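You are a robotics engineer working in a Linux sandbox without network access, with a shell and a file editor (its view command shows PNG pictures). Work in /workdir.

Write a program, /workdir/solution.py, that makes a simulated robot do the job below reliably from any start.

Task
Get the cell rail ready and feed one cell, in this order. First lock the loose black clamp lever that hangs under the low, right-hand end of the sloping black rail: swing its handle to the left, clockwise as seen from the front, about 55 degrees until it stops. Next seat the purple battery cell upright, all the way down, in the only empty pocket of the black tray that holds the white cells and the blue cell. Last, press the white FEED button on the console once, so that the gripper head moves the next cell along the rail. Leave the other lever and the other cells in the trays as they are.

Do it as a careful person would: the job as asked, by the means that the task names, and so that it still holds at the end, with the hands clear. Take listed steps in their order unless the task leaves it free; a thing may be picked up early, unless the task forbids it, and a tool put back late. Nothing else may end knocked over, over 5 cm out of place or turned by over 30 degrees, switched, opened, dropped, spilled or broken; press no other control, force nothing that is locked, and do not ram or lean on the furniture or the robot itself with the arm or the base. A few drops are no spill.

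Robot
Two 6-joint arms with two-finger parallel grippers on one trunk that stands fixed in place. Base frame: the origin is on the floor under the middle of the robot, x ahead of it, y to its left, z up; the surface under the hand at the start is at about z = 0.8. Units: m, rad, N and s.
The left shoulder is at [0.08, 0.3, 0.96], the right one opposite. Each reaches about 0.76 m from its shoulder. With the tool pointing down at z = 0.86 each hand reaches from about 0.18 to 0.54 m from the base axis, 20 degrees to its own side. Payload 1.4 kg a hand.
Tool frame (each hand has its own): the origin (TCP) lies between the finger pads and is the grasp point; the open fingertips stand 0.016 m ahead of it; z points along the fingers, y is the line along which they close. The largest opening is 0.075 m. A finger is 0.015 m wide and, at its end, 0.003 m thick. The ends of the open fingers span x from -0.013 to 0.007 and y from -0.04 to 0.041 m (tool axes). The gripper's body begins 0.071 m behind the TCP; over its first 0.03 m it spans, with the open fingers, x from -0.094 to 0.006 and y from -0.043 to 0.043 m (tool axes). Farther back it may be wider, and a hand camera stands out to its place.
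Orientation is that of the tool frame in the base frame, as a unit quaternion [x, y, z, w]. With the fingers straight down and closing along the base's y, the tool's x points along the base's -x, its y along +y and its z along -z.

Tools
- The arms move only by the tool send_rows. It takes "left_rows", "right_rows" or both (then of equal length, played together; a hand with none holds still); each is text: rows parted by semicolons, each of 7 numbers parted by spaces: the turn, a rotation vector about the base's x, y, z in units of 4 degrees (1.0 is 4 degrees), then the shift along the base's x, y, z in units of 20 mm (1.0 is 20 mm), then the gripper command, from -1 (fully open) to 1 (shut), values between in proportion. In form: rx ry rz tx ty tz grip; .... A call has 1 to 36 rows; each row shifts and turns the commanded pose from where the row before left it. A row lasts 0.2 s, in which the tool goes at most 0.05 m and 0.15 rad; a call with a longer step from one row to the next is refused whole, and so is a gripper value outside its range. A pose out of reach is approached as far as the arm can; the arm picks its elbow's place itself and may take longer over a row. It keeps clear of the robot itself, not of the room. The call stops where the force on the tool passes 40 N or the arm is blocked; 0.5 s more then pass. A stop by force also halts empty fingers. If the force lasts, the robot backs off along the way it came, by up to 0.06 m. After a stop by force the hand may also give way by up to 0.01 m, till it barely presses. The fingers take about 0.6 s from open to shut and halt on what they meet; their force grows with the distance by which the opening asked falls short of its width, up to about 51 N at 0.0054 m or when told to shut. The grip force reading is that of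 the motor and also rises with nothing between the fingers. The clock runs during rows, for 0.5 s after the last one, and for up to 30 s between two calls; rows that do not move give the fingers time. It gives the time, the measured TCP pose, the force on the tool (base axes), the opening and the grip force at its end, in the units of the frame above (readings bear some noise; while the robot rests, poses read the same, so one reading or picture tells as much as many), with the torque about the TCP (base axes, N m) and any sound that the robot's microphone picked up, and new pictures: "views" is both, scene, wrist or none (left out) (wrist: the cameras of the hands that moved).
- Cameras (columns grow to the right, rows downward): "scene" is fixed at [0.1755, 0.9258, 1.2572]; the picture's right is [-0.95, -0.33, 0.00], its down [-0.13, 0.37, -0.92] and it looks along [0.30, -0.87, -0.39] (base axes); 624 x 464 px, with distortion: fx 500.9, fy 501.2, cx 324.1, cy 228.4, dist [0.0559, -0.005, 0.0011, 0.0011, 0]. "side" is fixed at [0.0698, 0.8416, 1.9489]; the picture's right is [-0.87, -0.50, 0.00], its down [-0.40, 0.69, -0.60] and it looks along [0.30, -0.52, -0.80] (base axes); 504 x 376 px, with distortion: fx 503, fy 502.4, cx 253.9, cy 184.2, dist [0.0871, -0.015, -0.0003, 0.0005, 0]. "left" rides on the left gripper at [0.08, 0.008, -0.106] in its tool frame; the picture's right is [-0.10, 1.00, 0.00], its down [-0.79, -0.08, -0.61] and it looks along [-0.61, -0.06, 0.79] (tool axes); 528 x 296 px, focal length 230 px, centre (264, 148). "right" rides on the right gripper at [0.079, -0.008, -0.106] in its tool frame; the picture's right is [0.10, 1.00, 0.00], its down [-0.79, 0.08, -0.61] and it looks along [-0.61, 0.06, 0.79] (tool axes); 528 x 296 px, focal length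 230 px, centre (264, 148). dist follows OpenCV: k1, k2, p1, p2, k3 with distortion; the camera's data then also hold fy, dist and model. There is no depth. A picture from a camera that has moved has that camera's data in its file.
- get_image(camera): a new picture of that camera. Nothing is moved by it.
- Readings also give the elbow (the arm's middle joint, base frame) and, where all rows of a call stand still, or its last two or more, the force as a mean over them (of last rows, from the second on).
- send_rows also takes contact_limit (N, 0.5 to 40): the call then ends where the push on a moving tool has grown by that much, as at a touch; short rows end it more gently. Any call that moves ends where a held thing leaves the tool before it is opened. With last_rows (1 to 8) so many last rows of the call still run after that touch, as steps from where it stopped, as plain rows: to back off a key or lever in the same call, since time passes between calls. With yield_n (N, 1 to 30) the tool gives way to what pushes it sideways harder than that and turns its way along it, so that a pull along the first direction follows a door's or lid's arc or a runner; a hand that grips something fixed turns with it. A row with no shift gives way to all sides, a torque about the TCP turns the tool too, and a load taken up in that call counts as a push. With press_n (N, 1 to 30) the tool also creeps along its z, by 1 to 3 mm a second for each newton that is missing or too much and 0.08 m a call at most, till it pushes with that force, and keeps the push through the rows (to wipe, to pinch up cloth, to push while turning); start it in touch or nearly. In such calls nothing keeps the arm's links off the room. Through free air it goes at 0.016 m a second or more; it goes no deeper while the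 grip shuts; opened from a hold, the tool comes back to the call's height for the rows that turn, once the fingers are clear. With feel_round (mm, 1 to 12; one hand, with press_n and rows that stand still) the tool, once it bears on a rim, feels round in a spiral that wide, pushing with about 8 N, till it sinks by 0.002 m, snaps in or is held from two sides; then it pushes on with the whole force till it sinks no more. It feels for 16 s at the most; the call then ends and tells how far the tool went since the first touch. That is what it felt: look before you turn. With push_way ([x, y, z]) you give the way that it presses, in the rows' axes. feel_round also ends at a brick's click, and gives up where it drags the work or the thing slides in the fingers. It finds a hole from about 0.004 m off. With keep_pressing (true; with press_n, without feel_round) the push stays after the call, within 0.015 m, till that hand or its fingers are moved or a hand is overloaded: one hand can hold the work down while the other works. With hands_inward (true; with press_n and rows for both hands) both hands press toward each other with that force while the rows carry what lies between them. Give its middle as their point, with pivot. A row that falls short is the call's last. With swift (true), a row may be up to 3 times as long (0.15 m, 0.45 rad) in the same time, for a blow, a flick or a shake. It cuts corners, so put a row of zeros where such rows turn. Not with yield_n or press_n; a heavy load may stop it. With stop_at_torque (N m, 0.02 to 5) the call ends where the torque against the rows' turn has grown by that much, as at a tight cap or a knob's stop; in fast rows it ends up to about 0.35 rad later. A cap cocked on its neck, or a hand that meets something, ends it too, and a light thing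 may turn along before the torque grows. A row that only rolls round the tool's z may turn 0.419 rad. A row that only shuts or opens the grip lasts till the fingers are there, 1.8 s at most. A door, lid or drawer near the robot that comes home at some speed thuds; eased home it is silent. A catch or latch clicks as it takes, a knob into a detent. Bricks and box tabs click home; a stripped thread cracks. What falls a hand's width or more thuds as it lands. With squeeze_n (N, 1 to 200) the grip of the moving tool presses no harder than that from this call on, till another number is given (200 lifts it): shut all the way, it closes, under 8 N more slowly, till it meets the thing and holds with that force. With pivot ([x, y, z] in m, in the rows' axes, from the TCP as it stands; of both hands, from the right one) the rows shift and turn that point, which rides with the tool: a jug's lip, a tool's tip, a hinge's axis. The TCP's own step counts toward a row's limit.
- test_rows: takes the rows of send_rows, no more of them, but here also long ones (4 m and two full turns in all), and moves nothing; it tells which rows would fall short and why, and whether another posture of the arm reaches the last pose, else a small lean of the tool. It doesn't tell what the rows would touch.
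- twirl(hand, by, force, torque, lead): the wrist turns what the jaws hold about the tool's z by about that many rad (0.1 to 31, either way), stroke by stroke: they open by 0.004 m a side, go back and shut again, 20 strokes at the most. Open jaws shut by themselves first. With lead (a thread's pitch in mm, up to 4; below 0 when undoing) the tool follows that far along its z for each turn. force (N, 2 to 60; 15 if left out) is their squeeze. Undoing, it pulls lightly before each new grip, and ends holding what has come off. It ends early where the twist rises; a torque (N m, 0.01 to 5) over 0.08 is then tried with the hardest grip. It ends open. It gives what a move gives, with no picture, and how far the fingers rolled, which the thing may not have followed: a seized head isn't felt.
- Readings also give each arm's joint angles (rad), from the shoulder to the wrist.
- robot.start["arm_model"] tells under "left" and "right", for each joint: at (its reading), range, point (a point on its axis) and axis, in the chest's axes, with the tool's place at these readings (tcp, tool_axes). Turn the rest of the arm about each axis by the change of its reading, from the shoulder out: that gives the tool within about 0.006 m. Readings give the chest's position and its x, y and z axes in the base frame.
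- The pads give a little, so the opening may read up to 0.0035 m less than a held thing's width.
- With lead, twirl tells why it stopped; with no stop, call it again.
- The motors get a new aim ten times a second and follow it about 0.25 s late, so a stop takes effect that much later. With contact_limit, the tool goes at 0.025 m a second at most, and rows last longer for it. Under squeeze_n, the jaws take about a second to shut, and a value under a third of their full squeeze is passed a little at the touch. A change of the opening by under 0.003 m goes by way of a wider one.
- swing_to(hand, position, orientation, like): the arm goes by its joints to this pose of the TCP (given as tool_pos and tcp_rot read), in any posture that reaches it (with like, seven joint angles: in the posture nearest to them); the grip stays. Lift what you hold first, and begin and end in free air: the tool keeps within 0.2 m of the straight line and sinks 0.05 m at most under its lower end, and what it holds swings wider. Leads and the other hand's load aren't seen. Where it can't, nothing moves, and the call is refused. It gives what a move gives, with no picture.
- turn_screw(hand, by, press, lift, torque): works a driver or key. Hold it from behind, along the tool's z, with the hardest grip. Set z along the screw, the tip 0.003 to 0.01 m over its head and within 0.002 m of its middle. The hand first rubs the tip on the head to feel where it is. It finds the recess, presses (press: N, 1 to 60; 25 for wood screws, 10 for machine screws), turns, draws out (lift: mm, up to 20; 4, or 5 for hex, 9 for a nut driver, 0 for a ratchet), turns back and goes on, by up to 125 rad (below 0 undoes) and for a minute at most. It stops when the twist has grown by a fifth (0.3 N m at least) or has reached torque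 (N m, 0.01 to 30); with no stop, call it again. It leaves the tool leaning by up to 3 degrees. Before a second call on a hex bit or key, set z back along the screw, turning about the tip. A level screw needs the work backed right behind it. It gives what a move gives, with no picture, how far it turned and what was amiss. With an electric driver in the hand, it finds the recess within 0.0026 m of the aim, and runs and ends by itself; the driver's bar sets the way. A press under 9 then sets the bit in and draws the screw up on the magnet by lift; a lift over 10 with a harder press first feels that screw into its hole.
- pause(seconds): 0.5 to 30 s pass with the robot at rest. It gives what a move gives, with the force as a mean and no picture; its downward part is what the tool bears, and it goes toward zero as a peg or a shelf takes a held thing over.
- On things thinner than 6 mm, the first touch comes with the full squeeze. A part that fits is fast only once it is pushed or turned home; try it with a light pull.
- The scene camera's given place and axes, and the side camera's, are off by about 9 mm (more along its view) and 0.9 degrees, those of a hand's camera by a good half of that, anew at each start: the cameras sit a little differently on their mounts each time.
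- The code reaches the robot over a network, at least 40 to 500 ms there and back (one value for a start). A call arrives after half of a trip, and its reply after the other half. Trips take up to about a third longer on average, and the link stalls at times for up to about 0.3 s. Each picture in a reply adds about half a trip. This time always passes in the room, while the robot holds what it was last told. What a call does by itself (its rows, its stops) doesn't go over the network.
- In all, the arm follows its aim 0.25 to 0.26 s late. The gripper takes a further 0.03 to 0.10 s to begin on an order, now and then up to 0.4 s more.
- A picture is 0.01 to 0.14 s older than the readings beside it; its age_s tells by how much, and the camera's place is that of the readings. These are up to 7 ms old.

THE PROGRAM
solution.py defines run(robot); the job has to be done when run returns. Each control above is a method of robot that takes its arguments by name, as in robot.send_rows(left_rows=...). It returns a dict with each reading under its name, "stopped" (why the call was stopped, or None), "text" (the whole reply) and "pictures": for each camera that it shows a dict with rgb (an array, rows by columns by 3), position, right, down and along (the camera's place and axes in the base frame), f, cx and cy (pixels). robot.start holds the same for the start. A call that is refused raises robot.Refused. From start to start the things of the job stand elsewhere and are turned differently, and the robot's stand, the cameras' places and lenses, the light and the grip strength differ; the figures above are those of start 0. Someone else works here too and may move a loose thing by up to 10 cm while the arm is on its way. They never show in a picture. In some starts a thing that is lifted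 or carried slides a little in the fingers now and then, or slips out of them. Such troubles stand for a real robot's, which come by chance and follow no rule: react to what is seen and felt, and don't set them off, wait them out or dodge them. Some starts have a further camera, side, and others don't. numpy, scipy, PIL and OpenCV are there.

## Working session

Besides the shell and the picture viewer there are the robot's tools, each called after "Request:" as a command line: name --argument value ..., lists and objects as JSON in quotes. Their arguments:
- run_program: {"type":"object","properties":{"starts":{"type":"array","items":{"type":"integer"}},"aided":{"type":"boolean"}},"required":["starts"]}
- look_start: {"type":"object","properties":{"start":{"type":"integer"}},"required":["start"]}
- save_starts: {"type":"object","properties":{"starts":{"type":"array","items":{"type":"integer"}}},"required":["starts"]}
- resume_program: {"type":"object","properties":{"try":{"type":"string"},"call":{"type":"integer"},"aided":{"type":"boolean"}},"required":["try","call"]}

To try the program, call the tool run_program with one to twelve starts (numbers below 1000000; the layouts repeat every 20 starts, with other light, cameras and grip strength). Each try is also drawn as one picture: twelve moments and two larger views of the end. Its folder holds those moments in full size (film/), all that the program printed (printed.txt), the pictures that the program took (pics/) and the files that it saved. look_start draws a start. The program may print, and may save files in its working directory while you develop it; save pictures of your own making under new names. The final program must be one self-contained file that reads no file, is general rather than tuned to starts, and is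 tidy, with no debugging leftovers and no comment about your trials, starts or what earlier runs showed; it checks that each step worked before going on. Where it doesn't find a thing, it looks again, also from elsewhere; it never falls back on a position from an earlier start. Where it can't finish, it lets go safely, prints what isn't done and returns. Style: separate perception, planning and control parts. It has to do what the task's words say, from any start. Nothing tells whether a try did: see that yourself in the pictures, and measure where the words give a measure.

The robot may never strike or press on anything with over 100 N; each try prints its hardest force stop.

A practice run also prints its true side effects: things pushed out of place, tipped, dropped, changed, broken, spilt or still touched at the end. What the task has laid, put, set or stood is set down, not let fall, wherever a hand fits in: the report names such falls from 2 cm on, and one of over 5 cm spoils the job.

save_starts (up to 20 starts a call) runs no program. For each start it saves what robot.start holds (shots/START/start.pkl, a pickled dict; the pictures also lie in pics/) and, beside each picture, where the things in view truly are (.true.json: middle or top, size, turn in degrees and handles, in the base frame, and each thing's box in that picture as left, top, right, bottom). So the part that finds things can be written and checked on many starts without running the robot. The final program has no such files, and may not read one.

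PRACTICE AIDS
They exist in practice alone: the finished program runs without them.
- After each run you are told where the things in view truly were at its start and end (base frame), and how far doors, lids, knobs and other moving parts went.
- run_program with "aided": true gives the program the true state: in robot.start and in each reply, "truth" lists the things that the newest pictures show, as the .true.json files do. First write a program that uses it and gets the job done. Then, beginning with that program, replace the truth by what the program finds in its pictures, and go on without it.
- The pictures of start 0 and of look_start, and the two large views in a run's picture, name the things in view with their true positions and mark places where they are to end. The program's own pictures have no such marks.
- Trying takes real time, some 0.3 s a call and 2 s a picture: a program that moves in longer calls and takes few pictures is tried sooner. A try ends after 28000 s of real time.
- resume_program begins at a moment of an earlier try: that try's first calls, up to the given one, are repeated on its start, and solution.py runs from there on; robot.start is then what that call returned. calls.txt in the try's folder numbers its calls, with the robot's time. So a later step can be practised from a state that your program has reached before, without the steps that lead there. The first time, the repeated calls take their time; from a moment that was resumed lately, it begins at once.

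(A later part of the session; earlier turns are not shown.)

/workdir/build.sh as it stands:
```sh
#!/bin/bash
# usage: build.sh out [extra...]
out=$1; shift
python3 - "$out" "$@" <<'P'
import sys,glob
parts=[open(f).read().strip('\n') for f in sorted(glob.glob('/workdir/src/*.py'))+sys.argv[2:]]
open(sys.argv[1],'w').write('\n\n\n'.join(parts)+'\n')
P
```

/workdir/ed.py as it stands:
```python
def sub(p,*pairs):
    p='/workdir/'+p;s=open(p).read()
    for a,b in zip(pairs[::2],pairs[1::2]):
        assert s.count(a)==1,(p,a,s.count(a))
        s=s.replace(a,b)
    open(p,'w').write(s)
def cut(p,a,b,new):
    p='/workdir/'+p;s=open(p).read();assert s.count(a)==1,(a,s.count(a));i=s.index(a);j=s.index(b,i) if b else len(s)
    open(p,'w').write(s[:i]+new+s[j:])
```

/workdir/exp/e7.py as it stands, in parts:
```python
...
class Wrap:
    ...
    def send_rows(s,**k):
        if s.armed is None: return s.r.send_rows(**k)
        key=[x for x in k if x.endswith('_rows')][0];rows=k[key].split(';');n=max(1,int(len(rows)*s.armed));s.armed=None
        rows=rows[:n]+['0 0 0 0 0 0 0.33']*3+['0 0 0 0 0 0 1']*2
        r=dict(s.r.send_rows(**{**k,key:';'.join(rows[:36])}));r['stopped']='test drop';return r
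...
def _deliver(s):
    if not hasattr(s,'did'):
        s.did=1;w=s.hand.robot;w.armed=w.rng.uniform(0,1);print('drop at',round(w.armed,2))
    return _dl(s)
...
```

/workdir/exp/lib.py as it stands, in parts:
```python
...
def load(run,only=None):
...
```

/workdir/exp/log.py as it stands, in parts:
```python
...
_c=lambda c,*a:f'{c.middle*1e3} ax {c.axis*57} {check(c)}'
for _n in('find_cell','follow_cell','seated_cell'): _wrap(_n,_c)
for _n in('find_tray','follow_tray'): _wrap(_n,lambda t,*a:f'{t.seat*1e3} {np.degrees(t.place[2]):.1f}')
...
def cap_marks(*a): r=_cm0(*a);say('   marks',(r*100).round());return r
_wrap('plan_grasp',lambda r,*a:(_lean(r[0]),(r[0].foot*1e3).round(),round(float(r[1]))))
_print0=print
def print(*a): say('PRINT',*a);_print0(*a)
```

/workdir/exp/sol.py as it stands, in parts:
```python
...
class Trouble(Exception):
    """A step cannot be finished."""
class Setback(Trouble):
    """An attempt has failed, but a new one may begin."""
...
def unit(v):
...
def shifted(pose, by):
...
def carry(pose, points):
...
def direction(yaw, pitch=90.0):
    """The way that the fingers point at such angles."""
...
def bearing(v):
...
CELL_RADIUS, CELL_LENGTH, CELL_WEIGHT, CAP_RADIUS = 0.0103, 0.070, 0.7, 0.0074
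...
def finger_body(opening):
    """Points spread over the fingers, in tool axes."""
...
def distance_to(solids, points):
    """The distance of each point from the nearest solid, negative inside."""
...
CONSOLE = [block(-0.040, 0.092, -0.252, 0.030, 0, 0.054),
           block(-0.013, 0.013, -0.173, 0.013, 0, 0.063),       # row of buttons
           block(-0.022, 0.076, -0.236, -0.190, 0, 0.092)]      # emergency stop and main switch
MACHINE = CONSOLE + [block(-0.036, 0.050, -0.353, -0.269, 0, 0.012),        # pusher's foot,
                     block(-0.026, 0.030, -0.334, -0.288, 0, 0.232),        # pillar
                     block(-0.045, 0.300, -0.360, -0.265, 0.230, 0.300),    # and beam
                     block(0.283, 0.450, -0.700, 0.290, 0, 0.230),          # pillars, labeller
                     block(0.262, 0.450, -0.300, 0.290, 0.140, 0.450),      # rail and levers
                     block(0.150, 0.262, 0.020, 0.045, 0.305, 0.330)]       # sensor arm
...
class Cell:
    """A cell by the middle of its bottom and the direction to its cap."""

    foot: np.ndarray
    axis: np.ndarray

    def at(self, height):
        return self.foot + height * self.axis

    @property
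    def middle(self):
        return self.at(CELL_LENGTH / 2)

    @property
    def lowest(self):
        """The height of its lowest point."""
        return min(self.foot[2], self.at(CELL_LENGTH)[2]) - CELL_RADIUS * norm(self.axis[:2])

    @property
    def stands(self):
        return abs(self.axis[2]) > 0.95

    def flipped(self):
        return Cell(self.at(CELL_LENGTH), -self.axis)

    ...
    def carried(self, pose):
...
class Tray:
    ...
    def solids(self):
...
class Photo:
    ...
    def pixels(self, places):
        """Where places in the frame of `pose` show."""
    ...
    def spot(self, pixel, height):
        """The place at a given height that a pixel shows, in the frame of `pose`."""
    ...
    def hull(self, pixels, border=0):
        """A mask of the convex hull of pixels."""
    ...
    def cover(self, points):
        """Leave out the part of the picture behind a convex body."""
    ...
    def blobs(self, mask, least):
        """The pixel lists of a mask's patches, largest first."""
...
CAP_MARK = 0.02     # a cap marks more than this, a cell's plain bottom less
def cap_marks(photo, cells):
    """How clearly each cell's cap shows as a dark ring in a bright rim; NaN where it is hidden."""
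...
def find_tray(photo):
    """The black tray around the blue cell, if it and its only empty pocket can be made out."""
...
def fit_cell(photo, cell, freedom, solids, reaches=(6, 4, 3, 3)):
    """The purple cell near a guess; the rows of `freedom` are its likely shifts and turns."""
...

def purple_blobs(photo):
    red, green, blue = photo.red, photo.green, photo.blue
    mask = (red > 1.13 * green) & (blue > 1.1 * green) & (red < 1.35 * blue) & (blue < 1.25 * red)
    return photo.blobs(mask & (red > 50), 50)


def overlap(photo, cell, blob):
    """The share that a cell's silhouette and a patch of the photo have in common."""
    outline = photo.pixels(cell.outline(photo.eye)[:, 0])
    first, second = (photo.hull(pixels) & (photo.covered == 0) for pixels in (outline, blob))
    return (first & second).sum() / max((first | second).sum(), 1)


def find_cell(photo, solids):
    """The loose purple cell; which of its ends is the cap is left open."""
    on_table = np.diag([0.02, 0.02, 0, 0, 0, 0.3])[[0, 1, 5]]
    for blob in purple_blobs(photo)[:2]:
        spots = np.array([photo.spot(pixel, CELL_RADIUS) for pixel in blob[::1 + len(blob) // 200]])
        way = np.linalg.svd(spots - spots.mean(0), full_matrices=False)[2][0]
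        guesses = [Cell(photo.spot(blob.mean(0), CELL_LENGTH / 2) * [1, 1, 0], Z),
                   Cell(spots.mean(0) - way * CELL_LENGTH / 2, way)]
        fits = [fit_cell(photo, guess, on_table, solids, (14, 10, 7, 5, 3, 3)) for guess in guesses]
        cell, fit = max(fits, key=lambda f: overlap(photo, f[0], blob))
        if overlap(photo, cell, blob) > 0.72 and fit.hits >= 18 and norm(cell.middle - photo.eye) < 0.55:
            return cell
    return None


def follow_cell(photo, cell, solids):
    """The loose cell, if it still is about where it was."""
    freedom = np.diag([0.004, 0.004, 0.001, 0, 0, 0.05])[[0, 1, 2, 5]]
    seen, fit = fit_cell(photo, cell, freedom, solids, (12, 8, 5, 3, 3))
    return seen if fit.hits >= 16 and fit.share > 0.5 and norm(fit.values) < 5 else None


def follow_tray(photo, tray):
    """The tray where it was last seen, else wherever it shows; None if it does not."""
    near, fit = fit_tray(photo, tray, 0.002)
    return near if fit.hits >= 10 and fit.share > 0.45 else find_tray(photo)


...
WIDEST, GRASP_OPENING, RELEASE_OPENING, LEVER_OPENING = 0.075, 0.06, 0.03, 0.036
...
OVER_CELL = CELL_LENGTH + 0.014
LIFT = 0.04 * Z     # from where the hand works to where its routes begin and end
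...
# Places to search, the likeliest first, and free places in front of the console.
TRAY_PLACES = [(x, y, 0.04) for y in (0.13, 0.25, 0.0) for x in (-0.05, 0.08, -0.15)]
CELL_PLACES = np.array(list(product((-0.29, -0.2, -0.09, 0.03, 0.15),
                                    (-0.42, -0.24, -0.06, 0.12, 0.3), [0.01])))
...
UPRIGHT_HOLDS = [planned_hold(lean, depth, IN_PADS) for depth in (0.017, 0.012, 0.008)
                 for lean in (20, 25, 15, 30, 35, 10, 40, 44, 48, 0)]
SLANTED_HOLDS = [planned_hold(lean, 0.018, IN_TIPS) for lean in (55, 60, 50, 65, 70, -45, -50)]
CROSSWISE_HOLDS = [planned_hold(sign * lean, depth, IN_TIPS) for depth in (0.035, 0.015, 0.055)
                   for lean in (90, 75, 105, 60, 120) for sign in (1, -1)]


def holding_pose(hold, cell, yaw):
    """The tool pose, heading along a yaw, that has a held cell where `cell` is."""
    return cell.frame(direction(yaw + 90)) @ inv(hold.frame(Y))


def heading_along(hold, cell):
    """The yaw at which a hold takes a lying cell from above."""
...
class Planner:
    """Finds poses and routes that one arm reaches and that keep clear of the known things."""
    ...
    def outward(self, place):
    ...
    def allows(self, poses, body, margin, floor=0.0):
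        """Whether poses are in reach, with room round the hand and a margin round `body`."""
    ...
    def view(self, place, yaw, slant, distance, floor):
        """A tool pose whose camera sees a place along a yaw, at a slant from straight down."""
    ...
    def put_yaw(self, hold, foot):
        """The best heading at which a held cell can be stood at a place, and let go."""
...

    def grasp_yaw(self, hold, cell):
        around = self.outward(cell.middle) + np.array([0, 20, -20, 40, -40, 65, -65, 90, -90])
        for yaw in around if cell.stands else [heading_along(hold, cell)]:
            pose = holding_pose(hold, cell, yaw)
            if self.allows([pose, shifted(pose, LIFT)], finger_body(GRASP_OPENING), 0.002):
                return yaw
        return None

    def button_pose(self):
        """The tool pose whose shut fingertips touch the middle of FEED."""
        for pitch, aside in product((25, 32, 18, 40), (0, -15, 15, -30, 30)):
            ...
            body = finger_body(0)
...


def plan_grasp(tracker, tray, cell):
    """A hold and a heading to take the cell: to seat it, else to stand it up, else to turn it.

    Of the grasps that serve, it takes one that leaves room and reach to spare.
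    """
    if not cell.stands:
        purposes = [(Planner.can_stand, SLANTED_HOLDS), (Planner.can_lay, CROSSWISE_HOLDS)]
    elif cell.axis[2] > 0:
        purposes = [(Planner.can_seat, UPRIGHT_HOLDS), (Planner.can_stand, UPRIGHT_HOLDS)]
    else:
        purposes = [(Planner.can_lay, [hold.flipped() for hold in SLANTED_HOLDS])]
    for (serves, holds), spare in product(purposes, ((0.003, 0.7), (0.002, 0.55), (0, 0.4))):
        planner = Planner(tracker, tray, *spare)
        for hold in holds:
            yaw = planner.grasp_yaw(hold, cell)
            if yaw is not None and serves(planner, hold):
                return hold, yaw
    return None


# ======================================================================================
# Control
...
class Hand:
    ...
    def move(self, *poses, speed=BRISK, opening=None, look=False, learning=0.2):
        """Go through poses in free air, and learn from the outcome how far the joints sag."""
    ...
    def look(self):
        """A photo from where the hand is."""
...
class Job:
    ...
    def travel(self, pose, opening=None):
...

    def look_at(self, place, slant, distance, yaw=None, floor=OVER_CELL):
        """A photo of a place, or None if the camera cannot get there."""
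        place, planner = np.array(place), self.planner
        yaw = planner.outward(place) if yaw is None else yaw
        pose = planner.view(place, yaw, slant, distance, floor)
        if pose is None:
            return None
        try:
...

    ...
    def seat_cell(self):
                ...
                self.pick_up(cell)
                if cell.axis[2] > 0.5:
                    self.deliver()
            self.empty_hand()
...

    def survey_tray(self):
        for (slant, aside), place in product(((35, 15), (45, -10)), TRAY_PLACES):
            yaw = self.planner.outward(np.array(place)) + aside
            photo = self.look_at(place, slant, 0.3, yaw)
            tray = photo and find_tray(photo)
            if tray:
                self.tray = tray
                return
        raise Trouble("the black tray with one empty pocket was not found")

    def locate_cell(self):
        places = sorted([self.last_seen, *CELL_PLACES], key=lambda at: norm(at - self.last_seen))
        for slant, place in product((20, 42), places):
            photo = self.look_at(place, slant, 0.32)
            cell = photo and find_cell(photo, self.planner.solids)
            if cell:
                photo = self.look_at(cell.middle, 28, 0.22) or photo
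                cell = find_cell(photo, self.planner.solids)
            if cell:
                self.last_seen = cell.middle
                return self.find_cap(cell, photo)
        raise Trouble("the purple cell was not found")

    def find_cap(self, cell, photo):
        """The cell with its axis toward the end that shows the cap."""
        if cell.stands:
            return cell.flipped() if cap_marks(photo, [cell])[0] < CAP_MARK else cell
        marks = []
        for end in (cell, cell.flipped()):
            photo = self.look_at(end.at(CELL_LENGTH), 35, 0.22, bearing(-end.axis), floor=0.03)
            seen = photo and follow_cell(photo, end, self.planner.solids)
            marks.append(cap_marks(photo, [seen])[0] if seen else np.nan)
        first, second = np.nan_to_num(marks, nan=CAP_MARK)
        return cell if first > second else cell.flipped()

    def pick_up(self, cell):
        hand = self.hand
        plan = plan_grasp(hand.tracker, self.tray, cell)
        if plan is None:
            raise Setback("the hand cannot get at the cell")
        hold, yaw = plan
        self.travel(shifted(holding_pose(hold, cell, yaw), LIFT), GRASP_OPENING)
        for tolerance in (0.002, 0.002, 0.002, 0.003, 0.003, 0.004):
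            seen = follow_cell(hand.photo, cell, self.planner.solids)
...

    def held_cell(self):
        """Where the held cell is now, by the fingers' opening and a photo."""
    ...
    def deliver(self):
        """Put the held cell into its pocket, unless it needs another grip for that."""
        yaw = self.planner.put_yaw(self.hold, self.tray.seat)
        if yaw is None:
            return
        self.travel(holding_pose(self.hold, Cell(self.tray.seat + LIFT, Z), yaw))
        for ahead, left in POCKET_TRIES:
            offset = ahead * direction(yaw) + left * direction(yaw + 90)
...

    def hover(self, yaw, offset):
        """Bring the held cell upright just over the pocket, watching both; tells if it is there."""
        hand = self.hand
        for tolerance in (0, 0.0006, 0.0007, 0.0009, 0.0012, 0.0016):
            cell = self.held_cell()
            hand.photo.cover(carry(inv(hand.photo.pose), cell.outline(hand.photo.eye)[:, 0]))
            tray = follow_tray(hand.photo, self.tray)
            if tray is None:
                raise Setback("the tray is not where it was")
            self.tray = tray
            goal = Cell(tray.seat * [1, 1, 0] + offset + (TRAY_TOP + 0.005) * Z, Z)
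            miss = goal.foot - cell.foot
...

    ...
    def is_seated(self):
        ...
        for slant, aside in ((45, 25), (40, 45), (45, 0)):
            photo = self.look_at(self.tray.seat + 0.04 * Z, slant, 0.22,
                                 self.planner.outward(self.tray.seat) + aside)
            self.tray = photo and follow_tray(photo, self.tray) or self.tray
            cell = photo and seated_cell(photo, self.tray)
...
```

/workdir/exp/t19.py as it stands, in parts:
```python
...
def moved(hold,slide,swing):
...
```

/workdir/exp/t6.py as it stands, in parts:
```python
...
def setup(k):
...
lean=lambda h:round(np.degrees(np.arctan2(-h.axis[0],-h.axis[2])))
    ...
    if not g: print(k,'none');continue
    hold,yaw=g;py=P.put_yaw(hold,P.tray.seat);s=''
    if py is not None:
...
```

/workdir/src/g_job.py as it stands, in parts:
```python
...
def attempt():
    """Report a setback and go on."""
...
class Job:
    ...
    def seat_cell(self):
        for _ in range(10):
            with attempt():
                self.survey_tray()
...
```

View /workdir/v/a.png

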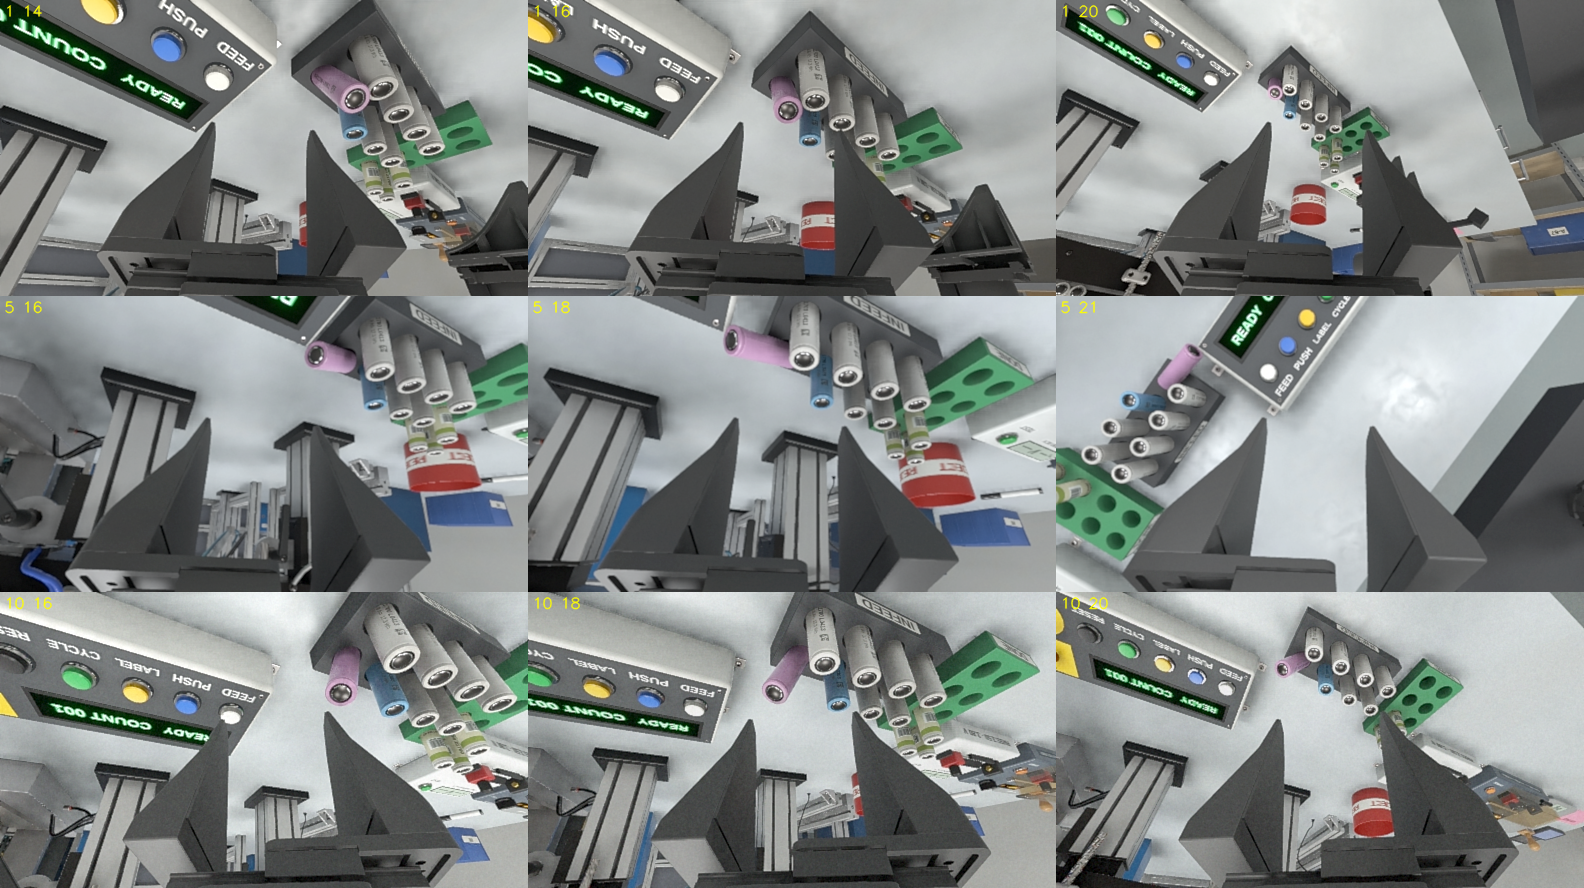

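```bash
cd /workdir; python3 - <<'P'
from ed import *
cut('src/d_things.py','def purple_blobs(photo):','def follow_cell(','''def purple_blobs(photo):
    """The two largest purple patches that are not far off."""
    red, green, blue = photo.red, photo.green, photo.blue
    mask = (red > 1.13 * green) & (blue > 1.1 * green) & (red < 1.35 * blue) & (blue < 1.25 * red)
    return [blob for blob in photo.blobs(mask & (red > 50), 50)
            if norm(photo.spot(blob.mean(0), CELL_LENGTH / 2) - photo.eye) < 0.55][:2]


def overlap(photo, cell, blob):
    """The share that a cell's silhouette and a patch of the photo have in common."""
    outline = photo.pixels(cell.outline(photo.eye)[:, 0])
    first, second = (photo.hull(pixels) & (photo.covered == 0) for pixels in (outline, blob))
    return np.count_nonzero(first & second) / max(np.count_nonzero(first | second), 1)


def find_cell(photo, solids):
    """The purple cell as it stands or lies on the table; which end is its cap is left open."""
    on_table = np.diag([0.02, 0.02, 0, 0, 0, 0.3])[[0, 1, 5]]
    for blob in purple_blobs(photo):
        spots = np.array([photo.spot(pixel, CELL_RADIUS) for pixel in blob[::1 + len(blob) // 200]])
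        way = np.linalg.svd(spots - spots.mean(0), full_matrices=False)[2][0]
        guesses = [Cell(photo.spot(blob.mean(0), CELL_LENGTH / 2) * [1, 1, 0], Z),
                   Cell(spots.mean(0) - way * CELL_LENGTH / 2, way)]
        fits = [fit_cell(photo, guess, on_table, solids, (14, 10, 7, 5, 3, 3)) for guess in guesses]
        cell, fit = max(fits, key=lambda f: overlap(photo, f[0], blob))
        free = distance_to(solids, cell.at(CELL_RADIUS)) > 0.005
        if free and overlap(photo, cell, blob) > 0.72 and fit.hits >= 18 and fit.share > 0.6:
            return cell
    return None


def find_leaning_cell(photos, solids):
    """The purple cell in whatever pose, from photos of several sides; its axis points upward."""
    def through_photos(cell):
        freedom, fits = np.diag([0.01, 0.01, 0.015, 0.3, 0.3, 0.3]), []
        for photo in 2 * photos:
            cell, fit = fit_cell(photo, cell, freedom, solids, (10, 6, 4, 3))
            freedom = 2 * np.linalg.cholesky(fit.covariance).T @ freedom
            fits.append(fit)
        return cell, min(fits[len(photos):], key=lambda fit: fit.share)

    photo = photos[0]
    axes = [direction(yaw, 180 - tilt) for yaw in range(0, 360, 24) for tilt in (12, 35, 60, 83)]
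    for blob in purple_blobs(photo)[:1]:
        guesses = [Cell(photo.spot(blob.mean(0), height) - axis * CELL_LENGTH / 2, axis)
                   for height, axis in product((0.015, 0.035, 0.055, 0.08), axes)]
        guesses.sort(key=lambda guess: -overlap(photo, guess, blob))
        cell, fit = max(map(through_photos, guesses[:8]), key=lambda f: f[1].hits * f[1].share)
        if overlap(photo, cell, blob) > 0.6 and fit.hits >= 16 and fit.share > 0.6:
            return cell if cell.axis[2] > 0 else cell.flipped()
    return None


''')
sub('src/b_shapes.py','''    def flipped(self):''','''    @property
    def lies(self):
        return abs(self.axis[2]) < 0.3

    def flipped(self):''')
P
./build.sh exp/sol.py; cat > exp/t22.py <<'P'
from lib import *
import itertools
for s,I in ((1,[14,15,16,20]),(5,[16,17,18,21]),(10,[16,17,18,20])):
    P=load(f'019_start{s}',I)
    for a,b in itertools.combinations(I,2):
        p=P[a];t=p.T['purple returned cell'];t0=time.time()
        c=find_leaning_cell([P[a],P[b]],MACHINE+p.tray.solids());m=t['centre']-p.O
        print(s,a,b,'%.0f'%np.degrees(np.arccos(unit(P[a].eye-m)@unit(P[b].eye-m))),c and f"{(c.middle-m)*1e3} tilt {np.degrees(np.arccos(c.axis[2])):.0f} vs {t['tilt']} dir {bearing(c.axis):.0f}",'%.1fs'%(time.time()-t0),find_cell(P[b],MACHINE+p.tray.solids()))
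P
cd exp; python3 t22.py
```

```text
1 14 15 16 [ 0.2 -1.1  1.3] tilt 28 vs 29 dir -154 0.6s None
1 14 16 18 [ 0.2 -0.1  0.1] tilt 28 vs 29 dir -155 0.6s None
1 14 20 23 [ 0.5  0.6 -0.2] tilt 29 vs 29 dir -155 0.6s None
1 15 16 33 [ 0.1 -0.2  0.2] tilt 28 vs 29 dir -155 0.6s None
1 15 20 36 [ 0.   0.8 -0.8] tilt 27 vs 29 dir -154 0.6s None
1 16 20 7 [ 0.9  0.5 -1.7] tilt 27 vs 29 dir -156 0.6s None
5 16 17 17 [0.6 0.9 0.6] tilt 62 vs 61 dir -112 0.6s None
5 16 18 22 [0.2 1.1 0.6] tilt 61 vs 61 dir -112 0.6s None
5 16 21 28 [ 1.1  1.3 -0.6] tilt 61 vs 61 dir -113 0.6s None
5 17 18 39 [0.6 1.3 0.4] tilt 62 vs 61 dir -112 0.6s None
5 17 21 41 [0.6 1.1 0.6] tilt 61 vs 61 dir -113 0.6s None
5 18 21 13 [0.6 1.2 0.5] tilt 59 vs 61 dir -114 0.7s None
10 16 17 16 [-0.6 -1.6  1.6] tilt 26 vs 26 dir -104 0.6s None
10 16 18 19 [-0.3 -0.4 -0. ] tilt 25 vs 26 dir -102 0.9s None
10 16 20 26 [ 0.2  0.2 -0.8] tilt 25 vs 26 dir -103 0.8s None
10 17 18 33 [-0.3 -0.6  0.4] tilt 25 vs 26 dir -105 0.7s None
10 17 20 32 [ 0.   0.5 -1.2] tilt 25 vs 26 dir -105 0.6s None
10 18 20 17 [-0.  -0.2 -0.1] tilt 25 vs 26 dir -105 0.6s None
```

```bash
cd /workdir; python3 - <<'P'
from ed import *
cut('src/e_planning.py','    def grasp_yaw(self, hold, cell):','    def button_pose(','''    def grasp_yaw(self, hold, cell, opening=GRASP_OPENING):
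        """A heading at which the open fingers get round a cell."""
        along = [] if cell.stands else [heading_along(hold, cell)]
        around = [] if cell.lies else self.outward(cell.middle) + GRASP_HEADINGS
        for yaw in (*around, *along):
            pose = holding_pose(hold, cell, yaw)
            way_down = [shifted(pose, share * LIFT) for share in (0, 0.25, 0.5, 1)]
            if self.allows(way_down, finger_body(opening), 0.002):
                return yaw
        return None

''')
cut('src/e_planning.py','def plan_grasp(',None,'''def plan_grasp(tracker, tray, cell):
    """A hold, heading and opening to take the cell: to seat it, else to stand it up or turn it.

    Of the grasps that serve, it takes one that leaves room and reach to spare.
    """
    if cell.lies:
        purposes = [(Planner.can_stand, SLANTED_HOLDS), (Planner.can_lay, CROSSWISE_HOLDS)]
    elif cell.axis[2] > 0:
        purposes = [(Planner.can_seat, UPRIGHT_HOLDS * cell.stands),
                    (Planner.can_stand, UPRIGHT_HOLDS + SLANTED_HOLDS),
                    (Planner.can_lay, CROSSWISE_HOLDS)]
    else:
        purposes = [(Planner.can_lay, [hold.flipped() for hold in SLANTED_HOLDS] + CROSSWISE_HOLDS)]
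    for (serves, holds), (reserve, bend, opening) in product(purposes, GRASP_DEMANDS):
        planner = Planner(tracker, tray, reserve, bend)
        for hold in holds:
            yaw = planner.grasp_yaw(hold, cell, opening)
            if yaw is not None and serves(planner, hold):
                return hold, yaw, opening
    return None
''')
sub('src/e_planning.py','''                   for lean in (90, 75, 105, 60, 120) for sign in (1, -1)]
''','''                   for lean in (90, 75, 105, 60, 120) for sign in (1, -1)]
GRASP_HEADINGS = np.array([0, 20, -20, 40, -40, 65, -65, 90, -90])

# From the most to the least: room to spare, bend of the elbow, opening of the fingers.
GRASP_DEMANDS = [(0.003, 0.7, GRASP_OPENING), (0.002, 0.55, GRASP_OPENING), (0, 0.4, GRASP_OPENING),
                 (0, 0.4, 0.04), (0, 0.4, RELEASE_OPENING)]
''')
sub('src/b_shapes.py','return abs(self.axis[2]) > 0.95','return bool(abs(self.axis[2]) > 0.99)')
cut('src/g_job.py','    def survey_tray(self):','    def pick_up(self, cell):','''    def survey_tray(self):
        for (slant, aside), place in product(((35, 15), (45, -10)), TRAY_PLACES):
            photo = self.look_at(place, slant, 0.3, aside)
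            tray = photo and (follow_tray(photo, self.tray) if self.tray else find_tray(photo))
            if tray:
                self.tray = tray
                return
        raise Trouble("the black tray with one empty pocket was not found")

    def locate_cell(self):
        places = sorted([self.last_seen, *CELL_PLACES], key=lambda at: norm(at - self.last_seen))
        for slant, place in product((20, 42), places):
            photo = self.look_at(place, slant, 0.32)
            cell = photo and self.inspect_purple(photo)
            if cell:
                self.last_seen = cell.middle
                return self.find_cap(cell)
        raise Trouble("the purple cell was not found")

    def inspect_purple(self, photo):
        """Look closer at what is purple in a photo; the cell, if that is what it is."""
        photos, solids = [photo], self.planner.solids
        for blob, aside in product(purple_blobs(photo)[:1], (0, 50, -50)):
            closer = self.look_at(photo.spot(blob.mean(0), CELL_LENGTH / 2), 28, 0.22, aside)
            photos += [closer] if closer else []
            cell = find_cell(photos[-1], solids)
            if cell:
                return cell
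        return find_leaning_cell(photos[::-1], solids) if len(photos) > 1 else None

    def find_cap(self, cell):
        """The cell with its axis toward the end that shows the cap."""
        first, second = np.nan_to_num([self.cap_mark(cell), self.cap_mark(cell.flipped())],
                                      nan=CAP_MARK)
        return cell if first >= second else cell.flipped()

    def cap_mark(self, cell):
        if cell.axis[2] < 0 and not cell.lies:
            return np.nan
        end = cell.at(CELL_LENGTH)
        aside = bearing(-cell.axis) - self.planner.outward(end)
        photo = self.hand.look() if cell.stands else self.look_at(end, 35, 0.22, aside, floor=0.03)
        seen = photo and follow_cell(photo, cell, self.planner.solids)
        return cap_marks(photo, [seen])[0] if seen else np.nan

''')
sub('src/g_job.py',
'''    def look_at(self, place, slant, distance, yaw=None, floor=OVER_CELL):
        """A photo of a place, or None if the camera cannot get there."""
        place, planner = np.array(place), self.planner
        yaw = planner.outward(place) if yaw is None else yaw
        pose = planner.view(place, yaw, slant, distance, floor)
''','''    def look_at(self, place, slant, distance, aside=0, floor=OVER_CELL):
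        """A photo of a place, or None if the camera cannot get there."""
        planner = self.planner
        pose = planner.view(place, planner.outward(place) + aside, slant, distance, floor)
''',
'''            photo = self.look_at(self.tray.seat + 0.04 * Z, slant, 0.22,
                                 self.planner.outward(self.tray.seat) + aside)
''','''            photo = self.look_at(self.tray.seat + 0.04 * Z, slant, 0.22, aside)
''',
'''        hold, yaw = plan
        self.travel(shifted(holding_pose(hold, cell, yaw), LIFT), GRASP_OPENING)
''','''        hold, yaw, opening = plan
        self.travel(shifted(holding_pose(hold, cell, yaw), LIFT), opening)
''',
'''                if cell.axis[2] > 0.5:
''','''                if cell.stands and cell.axis[2] > 0:
''',
'''        yaw = self.planner.put_yaw(self.hold, self.tray.seat)
        if yaw is None:
            return
        self.travel(holding_pose(self.hold, Cell(self.tray.seat + LIFT, Z), yaw))
''','''        yaw = self.carry_to_tray()
        if yaw is None:
            return
''',
'''    def hover(self, yaw, offset):
''','''    def carry_to_tray(self):
        """Bring the held cell over the pocket; the heading there, or None if there is none."""
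        for _ in range(3):
            yaw = self.planner.put_yaw(self.hold, self.tray.seat)
            if yaw is None:
                return None
            self.travel(holding_pose(self.hold, Cell(self.tray.seat + OVER_CELL * Z, Z), yaw))
            if self.watch_tray() < 0.005:
                goal = Cell(self.tray.seat + LIFT, Z)
                self.hand.move(holding_pose(self.hold, goal, yaw), look=True)
                return yaw
        raise Setback("the tray does not stay in its place")

    def watch_tray(self):
        """Find the held cell and the tray anew in the last photo; how far the pocket has moved."""
        cell, photo, before = self.held_cell(), self.hand.photo, self.tray.seat
        photo.cover(carry(inv(photo.pose), cell.outline(photo.eye)[:, 0]))
        tray = follow_tray(photo, self.tray)
        if tray is None:
            raise Setback("the tray is not where it was")
        self.tray = tray
        return norm(tray.seat - before)

    def hover(self, yaw, offset):
''',
'''            cell = self.held_cell()
            hand.photo.cover(carry(inv(hand.photo.pose), cell.outline(hand.photo.eye)[:, 0]))
            tray = follow_tray(hand.photo, self.tray)
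            if tray is None:
                raise Setback("the tray is not where it was")
            self.tray = tray
            goal = Cell(tray.seat * [1, 1, 0]''','''            if self.watch_tray() > 0.008:
                raise Setback("the tray has moved")
            cell = self.hold.carried(hand.pose)
            goal = Cell(self.tray.seat * [1, 1, 0]''',
)
sub('src/e_planning.py','TRAY_PLACES = [(x, y, 0.04) for y in (0.13, 0.25, 0.0) for x in (-0.05, 0.08, -0.15)]','TRAY_PLACES = np.array([(x, y, 0.04) for y in (0.13, 0.25, 0.0) for x in (-0.05, 0.08, -0.15)])')
sub('exp/t6.py','hold,yaw=g;','hold,yaw,_=g;')
sub('exp/log.py',"'find_cell','follow_cell'","'find_cell','find_leaning_cell','follow_cell'","round(float(r[1]))))","round(float(r[1])),r[2]))")
P
./build.sh exp/sol.py; cat > exp/t23.py <<'P'
from t6 import *
for k in (1,5,10,6,13):
    P,c=setup(k);out=[];t0=time.time()
    for tilt,dirs in ((27,range(0,360,45)),(60,(-150,-110,-70,-30,10))):
        for d in dirs:
            ax=direction(d,180-tilt);cell=Cell(P.tray.seat*[1,1,0]+(.021 if tilt<40 else .027)*Z-direction(d)*(.002 if tilt<40 else .007),ax)
            if distance_to(P.tray.solids()[1:]+CONSOLE,cell.at(.058))<.008: continue
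            g=plan_grasp(P.tracker,P.tray,cell)
            out.append(f'{tilt}/{d}:'+(f'L{lean(g[0])} y{g[1]:.0f} o{g[2]*1e3:.0f}' if g else 'NONE'))
    print(k,' | '.join(out),'%.0fs'%(time.time()-t0))
P
cd exp; python3 t23.py
```

```text
1 27/0:L55 y55 o60 | 27/45:L50 y45 o30 | 27/135:L50 y78 o60 | 27/225:L20 y-4 o60 | 27/270:L20 y-30 o60 | 27/315:L25 y55 o60 | 60/-150:L25 y-53 o60 | 60/-110:L20 y-30 o60 | 60/-70:L40 y-56 o60 | 60/-30:L55 y14 o40 | 60/10:L90 y35 o60 17s
5 27/0:L65 y39 o40 | 27/45:L60 y20 o30 | 27/135:L40 y86 o60 | 27/225:L20 y-21 o60 | 27/270:L30 y19 o60 | 27/315:L55 y19 o60 | 60/-150:L40 y-70 o40 | 60/-110:L60 y-72 o60 | 60/-70:L65 y-22 o40 | 60/-30:L90 y18 o60 | 60/10:L105 y20 o30 13s
10 27/0:L35 y67 o60 | 27/45:L55 y94 o60 | 27/135:L20 y50 o40 | 27/225:L20 y7 o60 | 27/270:L20 y26 o60 | 27/315:L20 y26 o60 | 60/-150:L20 y-62 o40 | 60/-110:L20 y-14 o60 | 60/-70:L35 y-40 o60 | 60/-30:L60 y-30 o60 | 60/10:L65 y27 o60 5s
6 27/0:L30 y69 o60 | 27/45:L48 y95 o60 | 27/135:L0 y12 o60 | 27/225:L20 y9 o60 | 27/270:L20 y8 o60 | 27/315:L20 y28 o60 | 60/-150:L30 y-60 o60 | 60/-110:L20 y-12 o60 | 60/-70:L30 y-13 o60 | 60/-30:L44 y-13 o60 | 60/10:L60 y29 o60 3s
13 27/0:L75 y7 o40 | 27/45:NONE | 27/135:L40 y49 o40 | 27/225:L25 y-37 o60 | 27/270:L35 y7 o60 | 27/315:L65 y7 o60 | 60/-150:L44 y-62 o40 | 60/-110:NONE | 60/-70:L44 y6 o30 | 60/-30:L90 y26 o60 | 60/10:NONE 18s
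```

```bash
cd /workdir; python3 - <<'P'
from ed import *
sub('exp/e7.py',"if s.armed is None: return s.r.send_rows(**k)","if s.armed is not None and s.skip: s.skip-=1;return s.r.send_rows(**k)\n        if s.armed is None: return s.r.send_rows(**k)",
"print('drop at',round(w.armed,2))","w.skip=int(w.rng.uniform()<.3);print('drop at',round(w.armed,2),w.skip)",
"['0 0 0 0 0 0 0.33']*3","['0 0 0 0 0 0 0.25']*4")
sub('src/g_job.py','''        for _ in range(10):
            with attempt():''','''        for _ in range(8):
            with attempt():''')
P
./build.sh solution.py exp/log.py exp/e7.py
```

```text
(no output)
```

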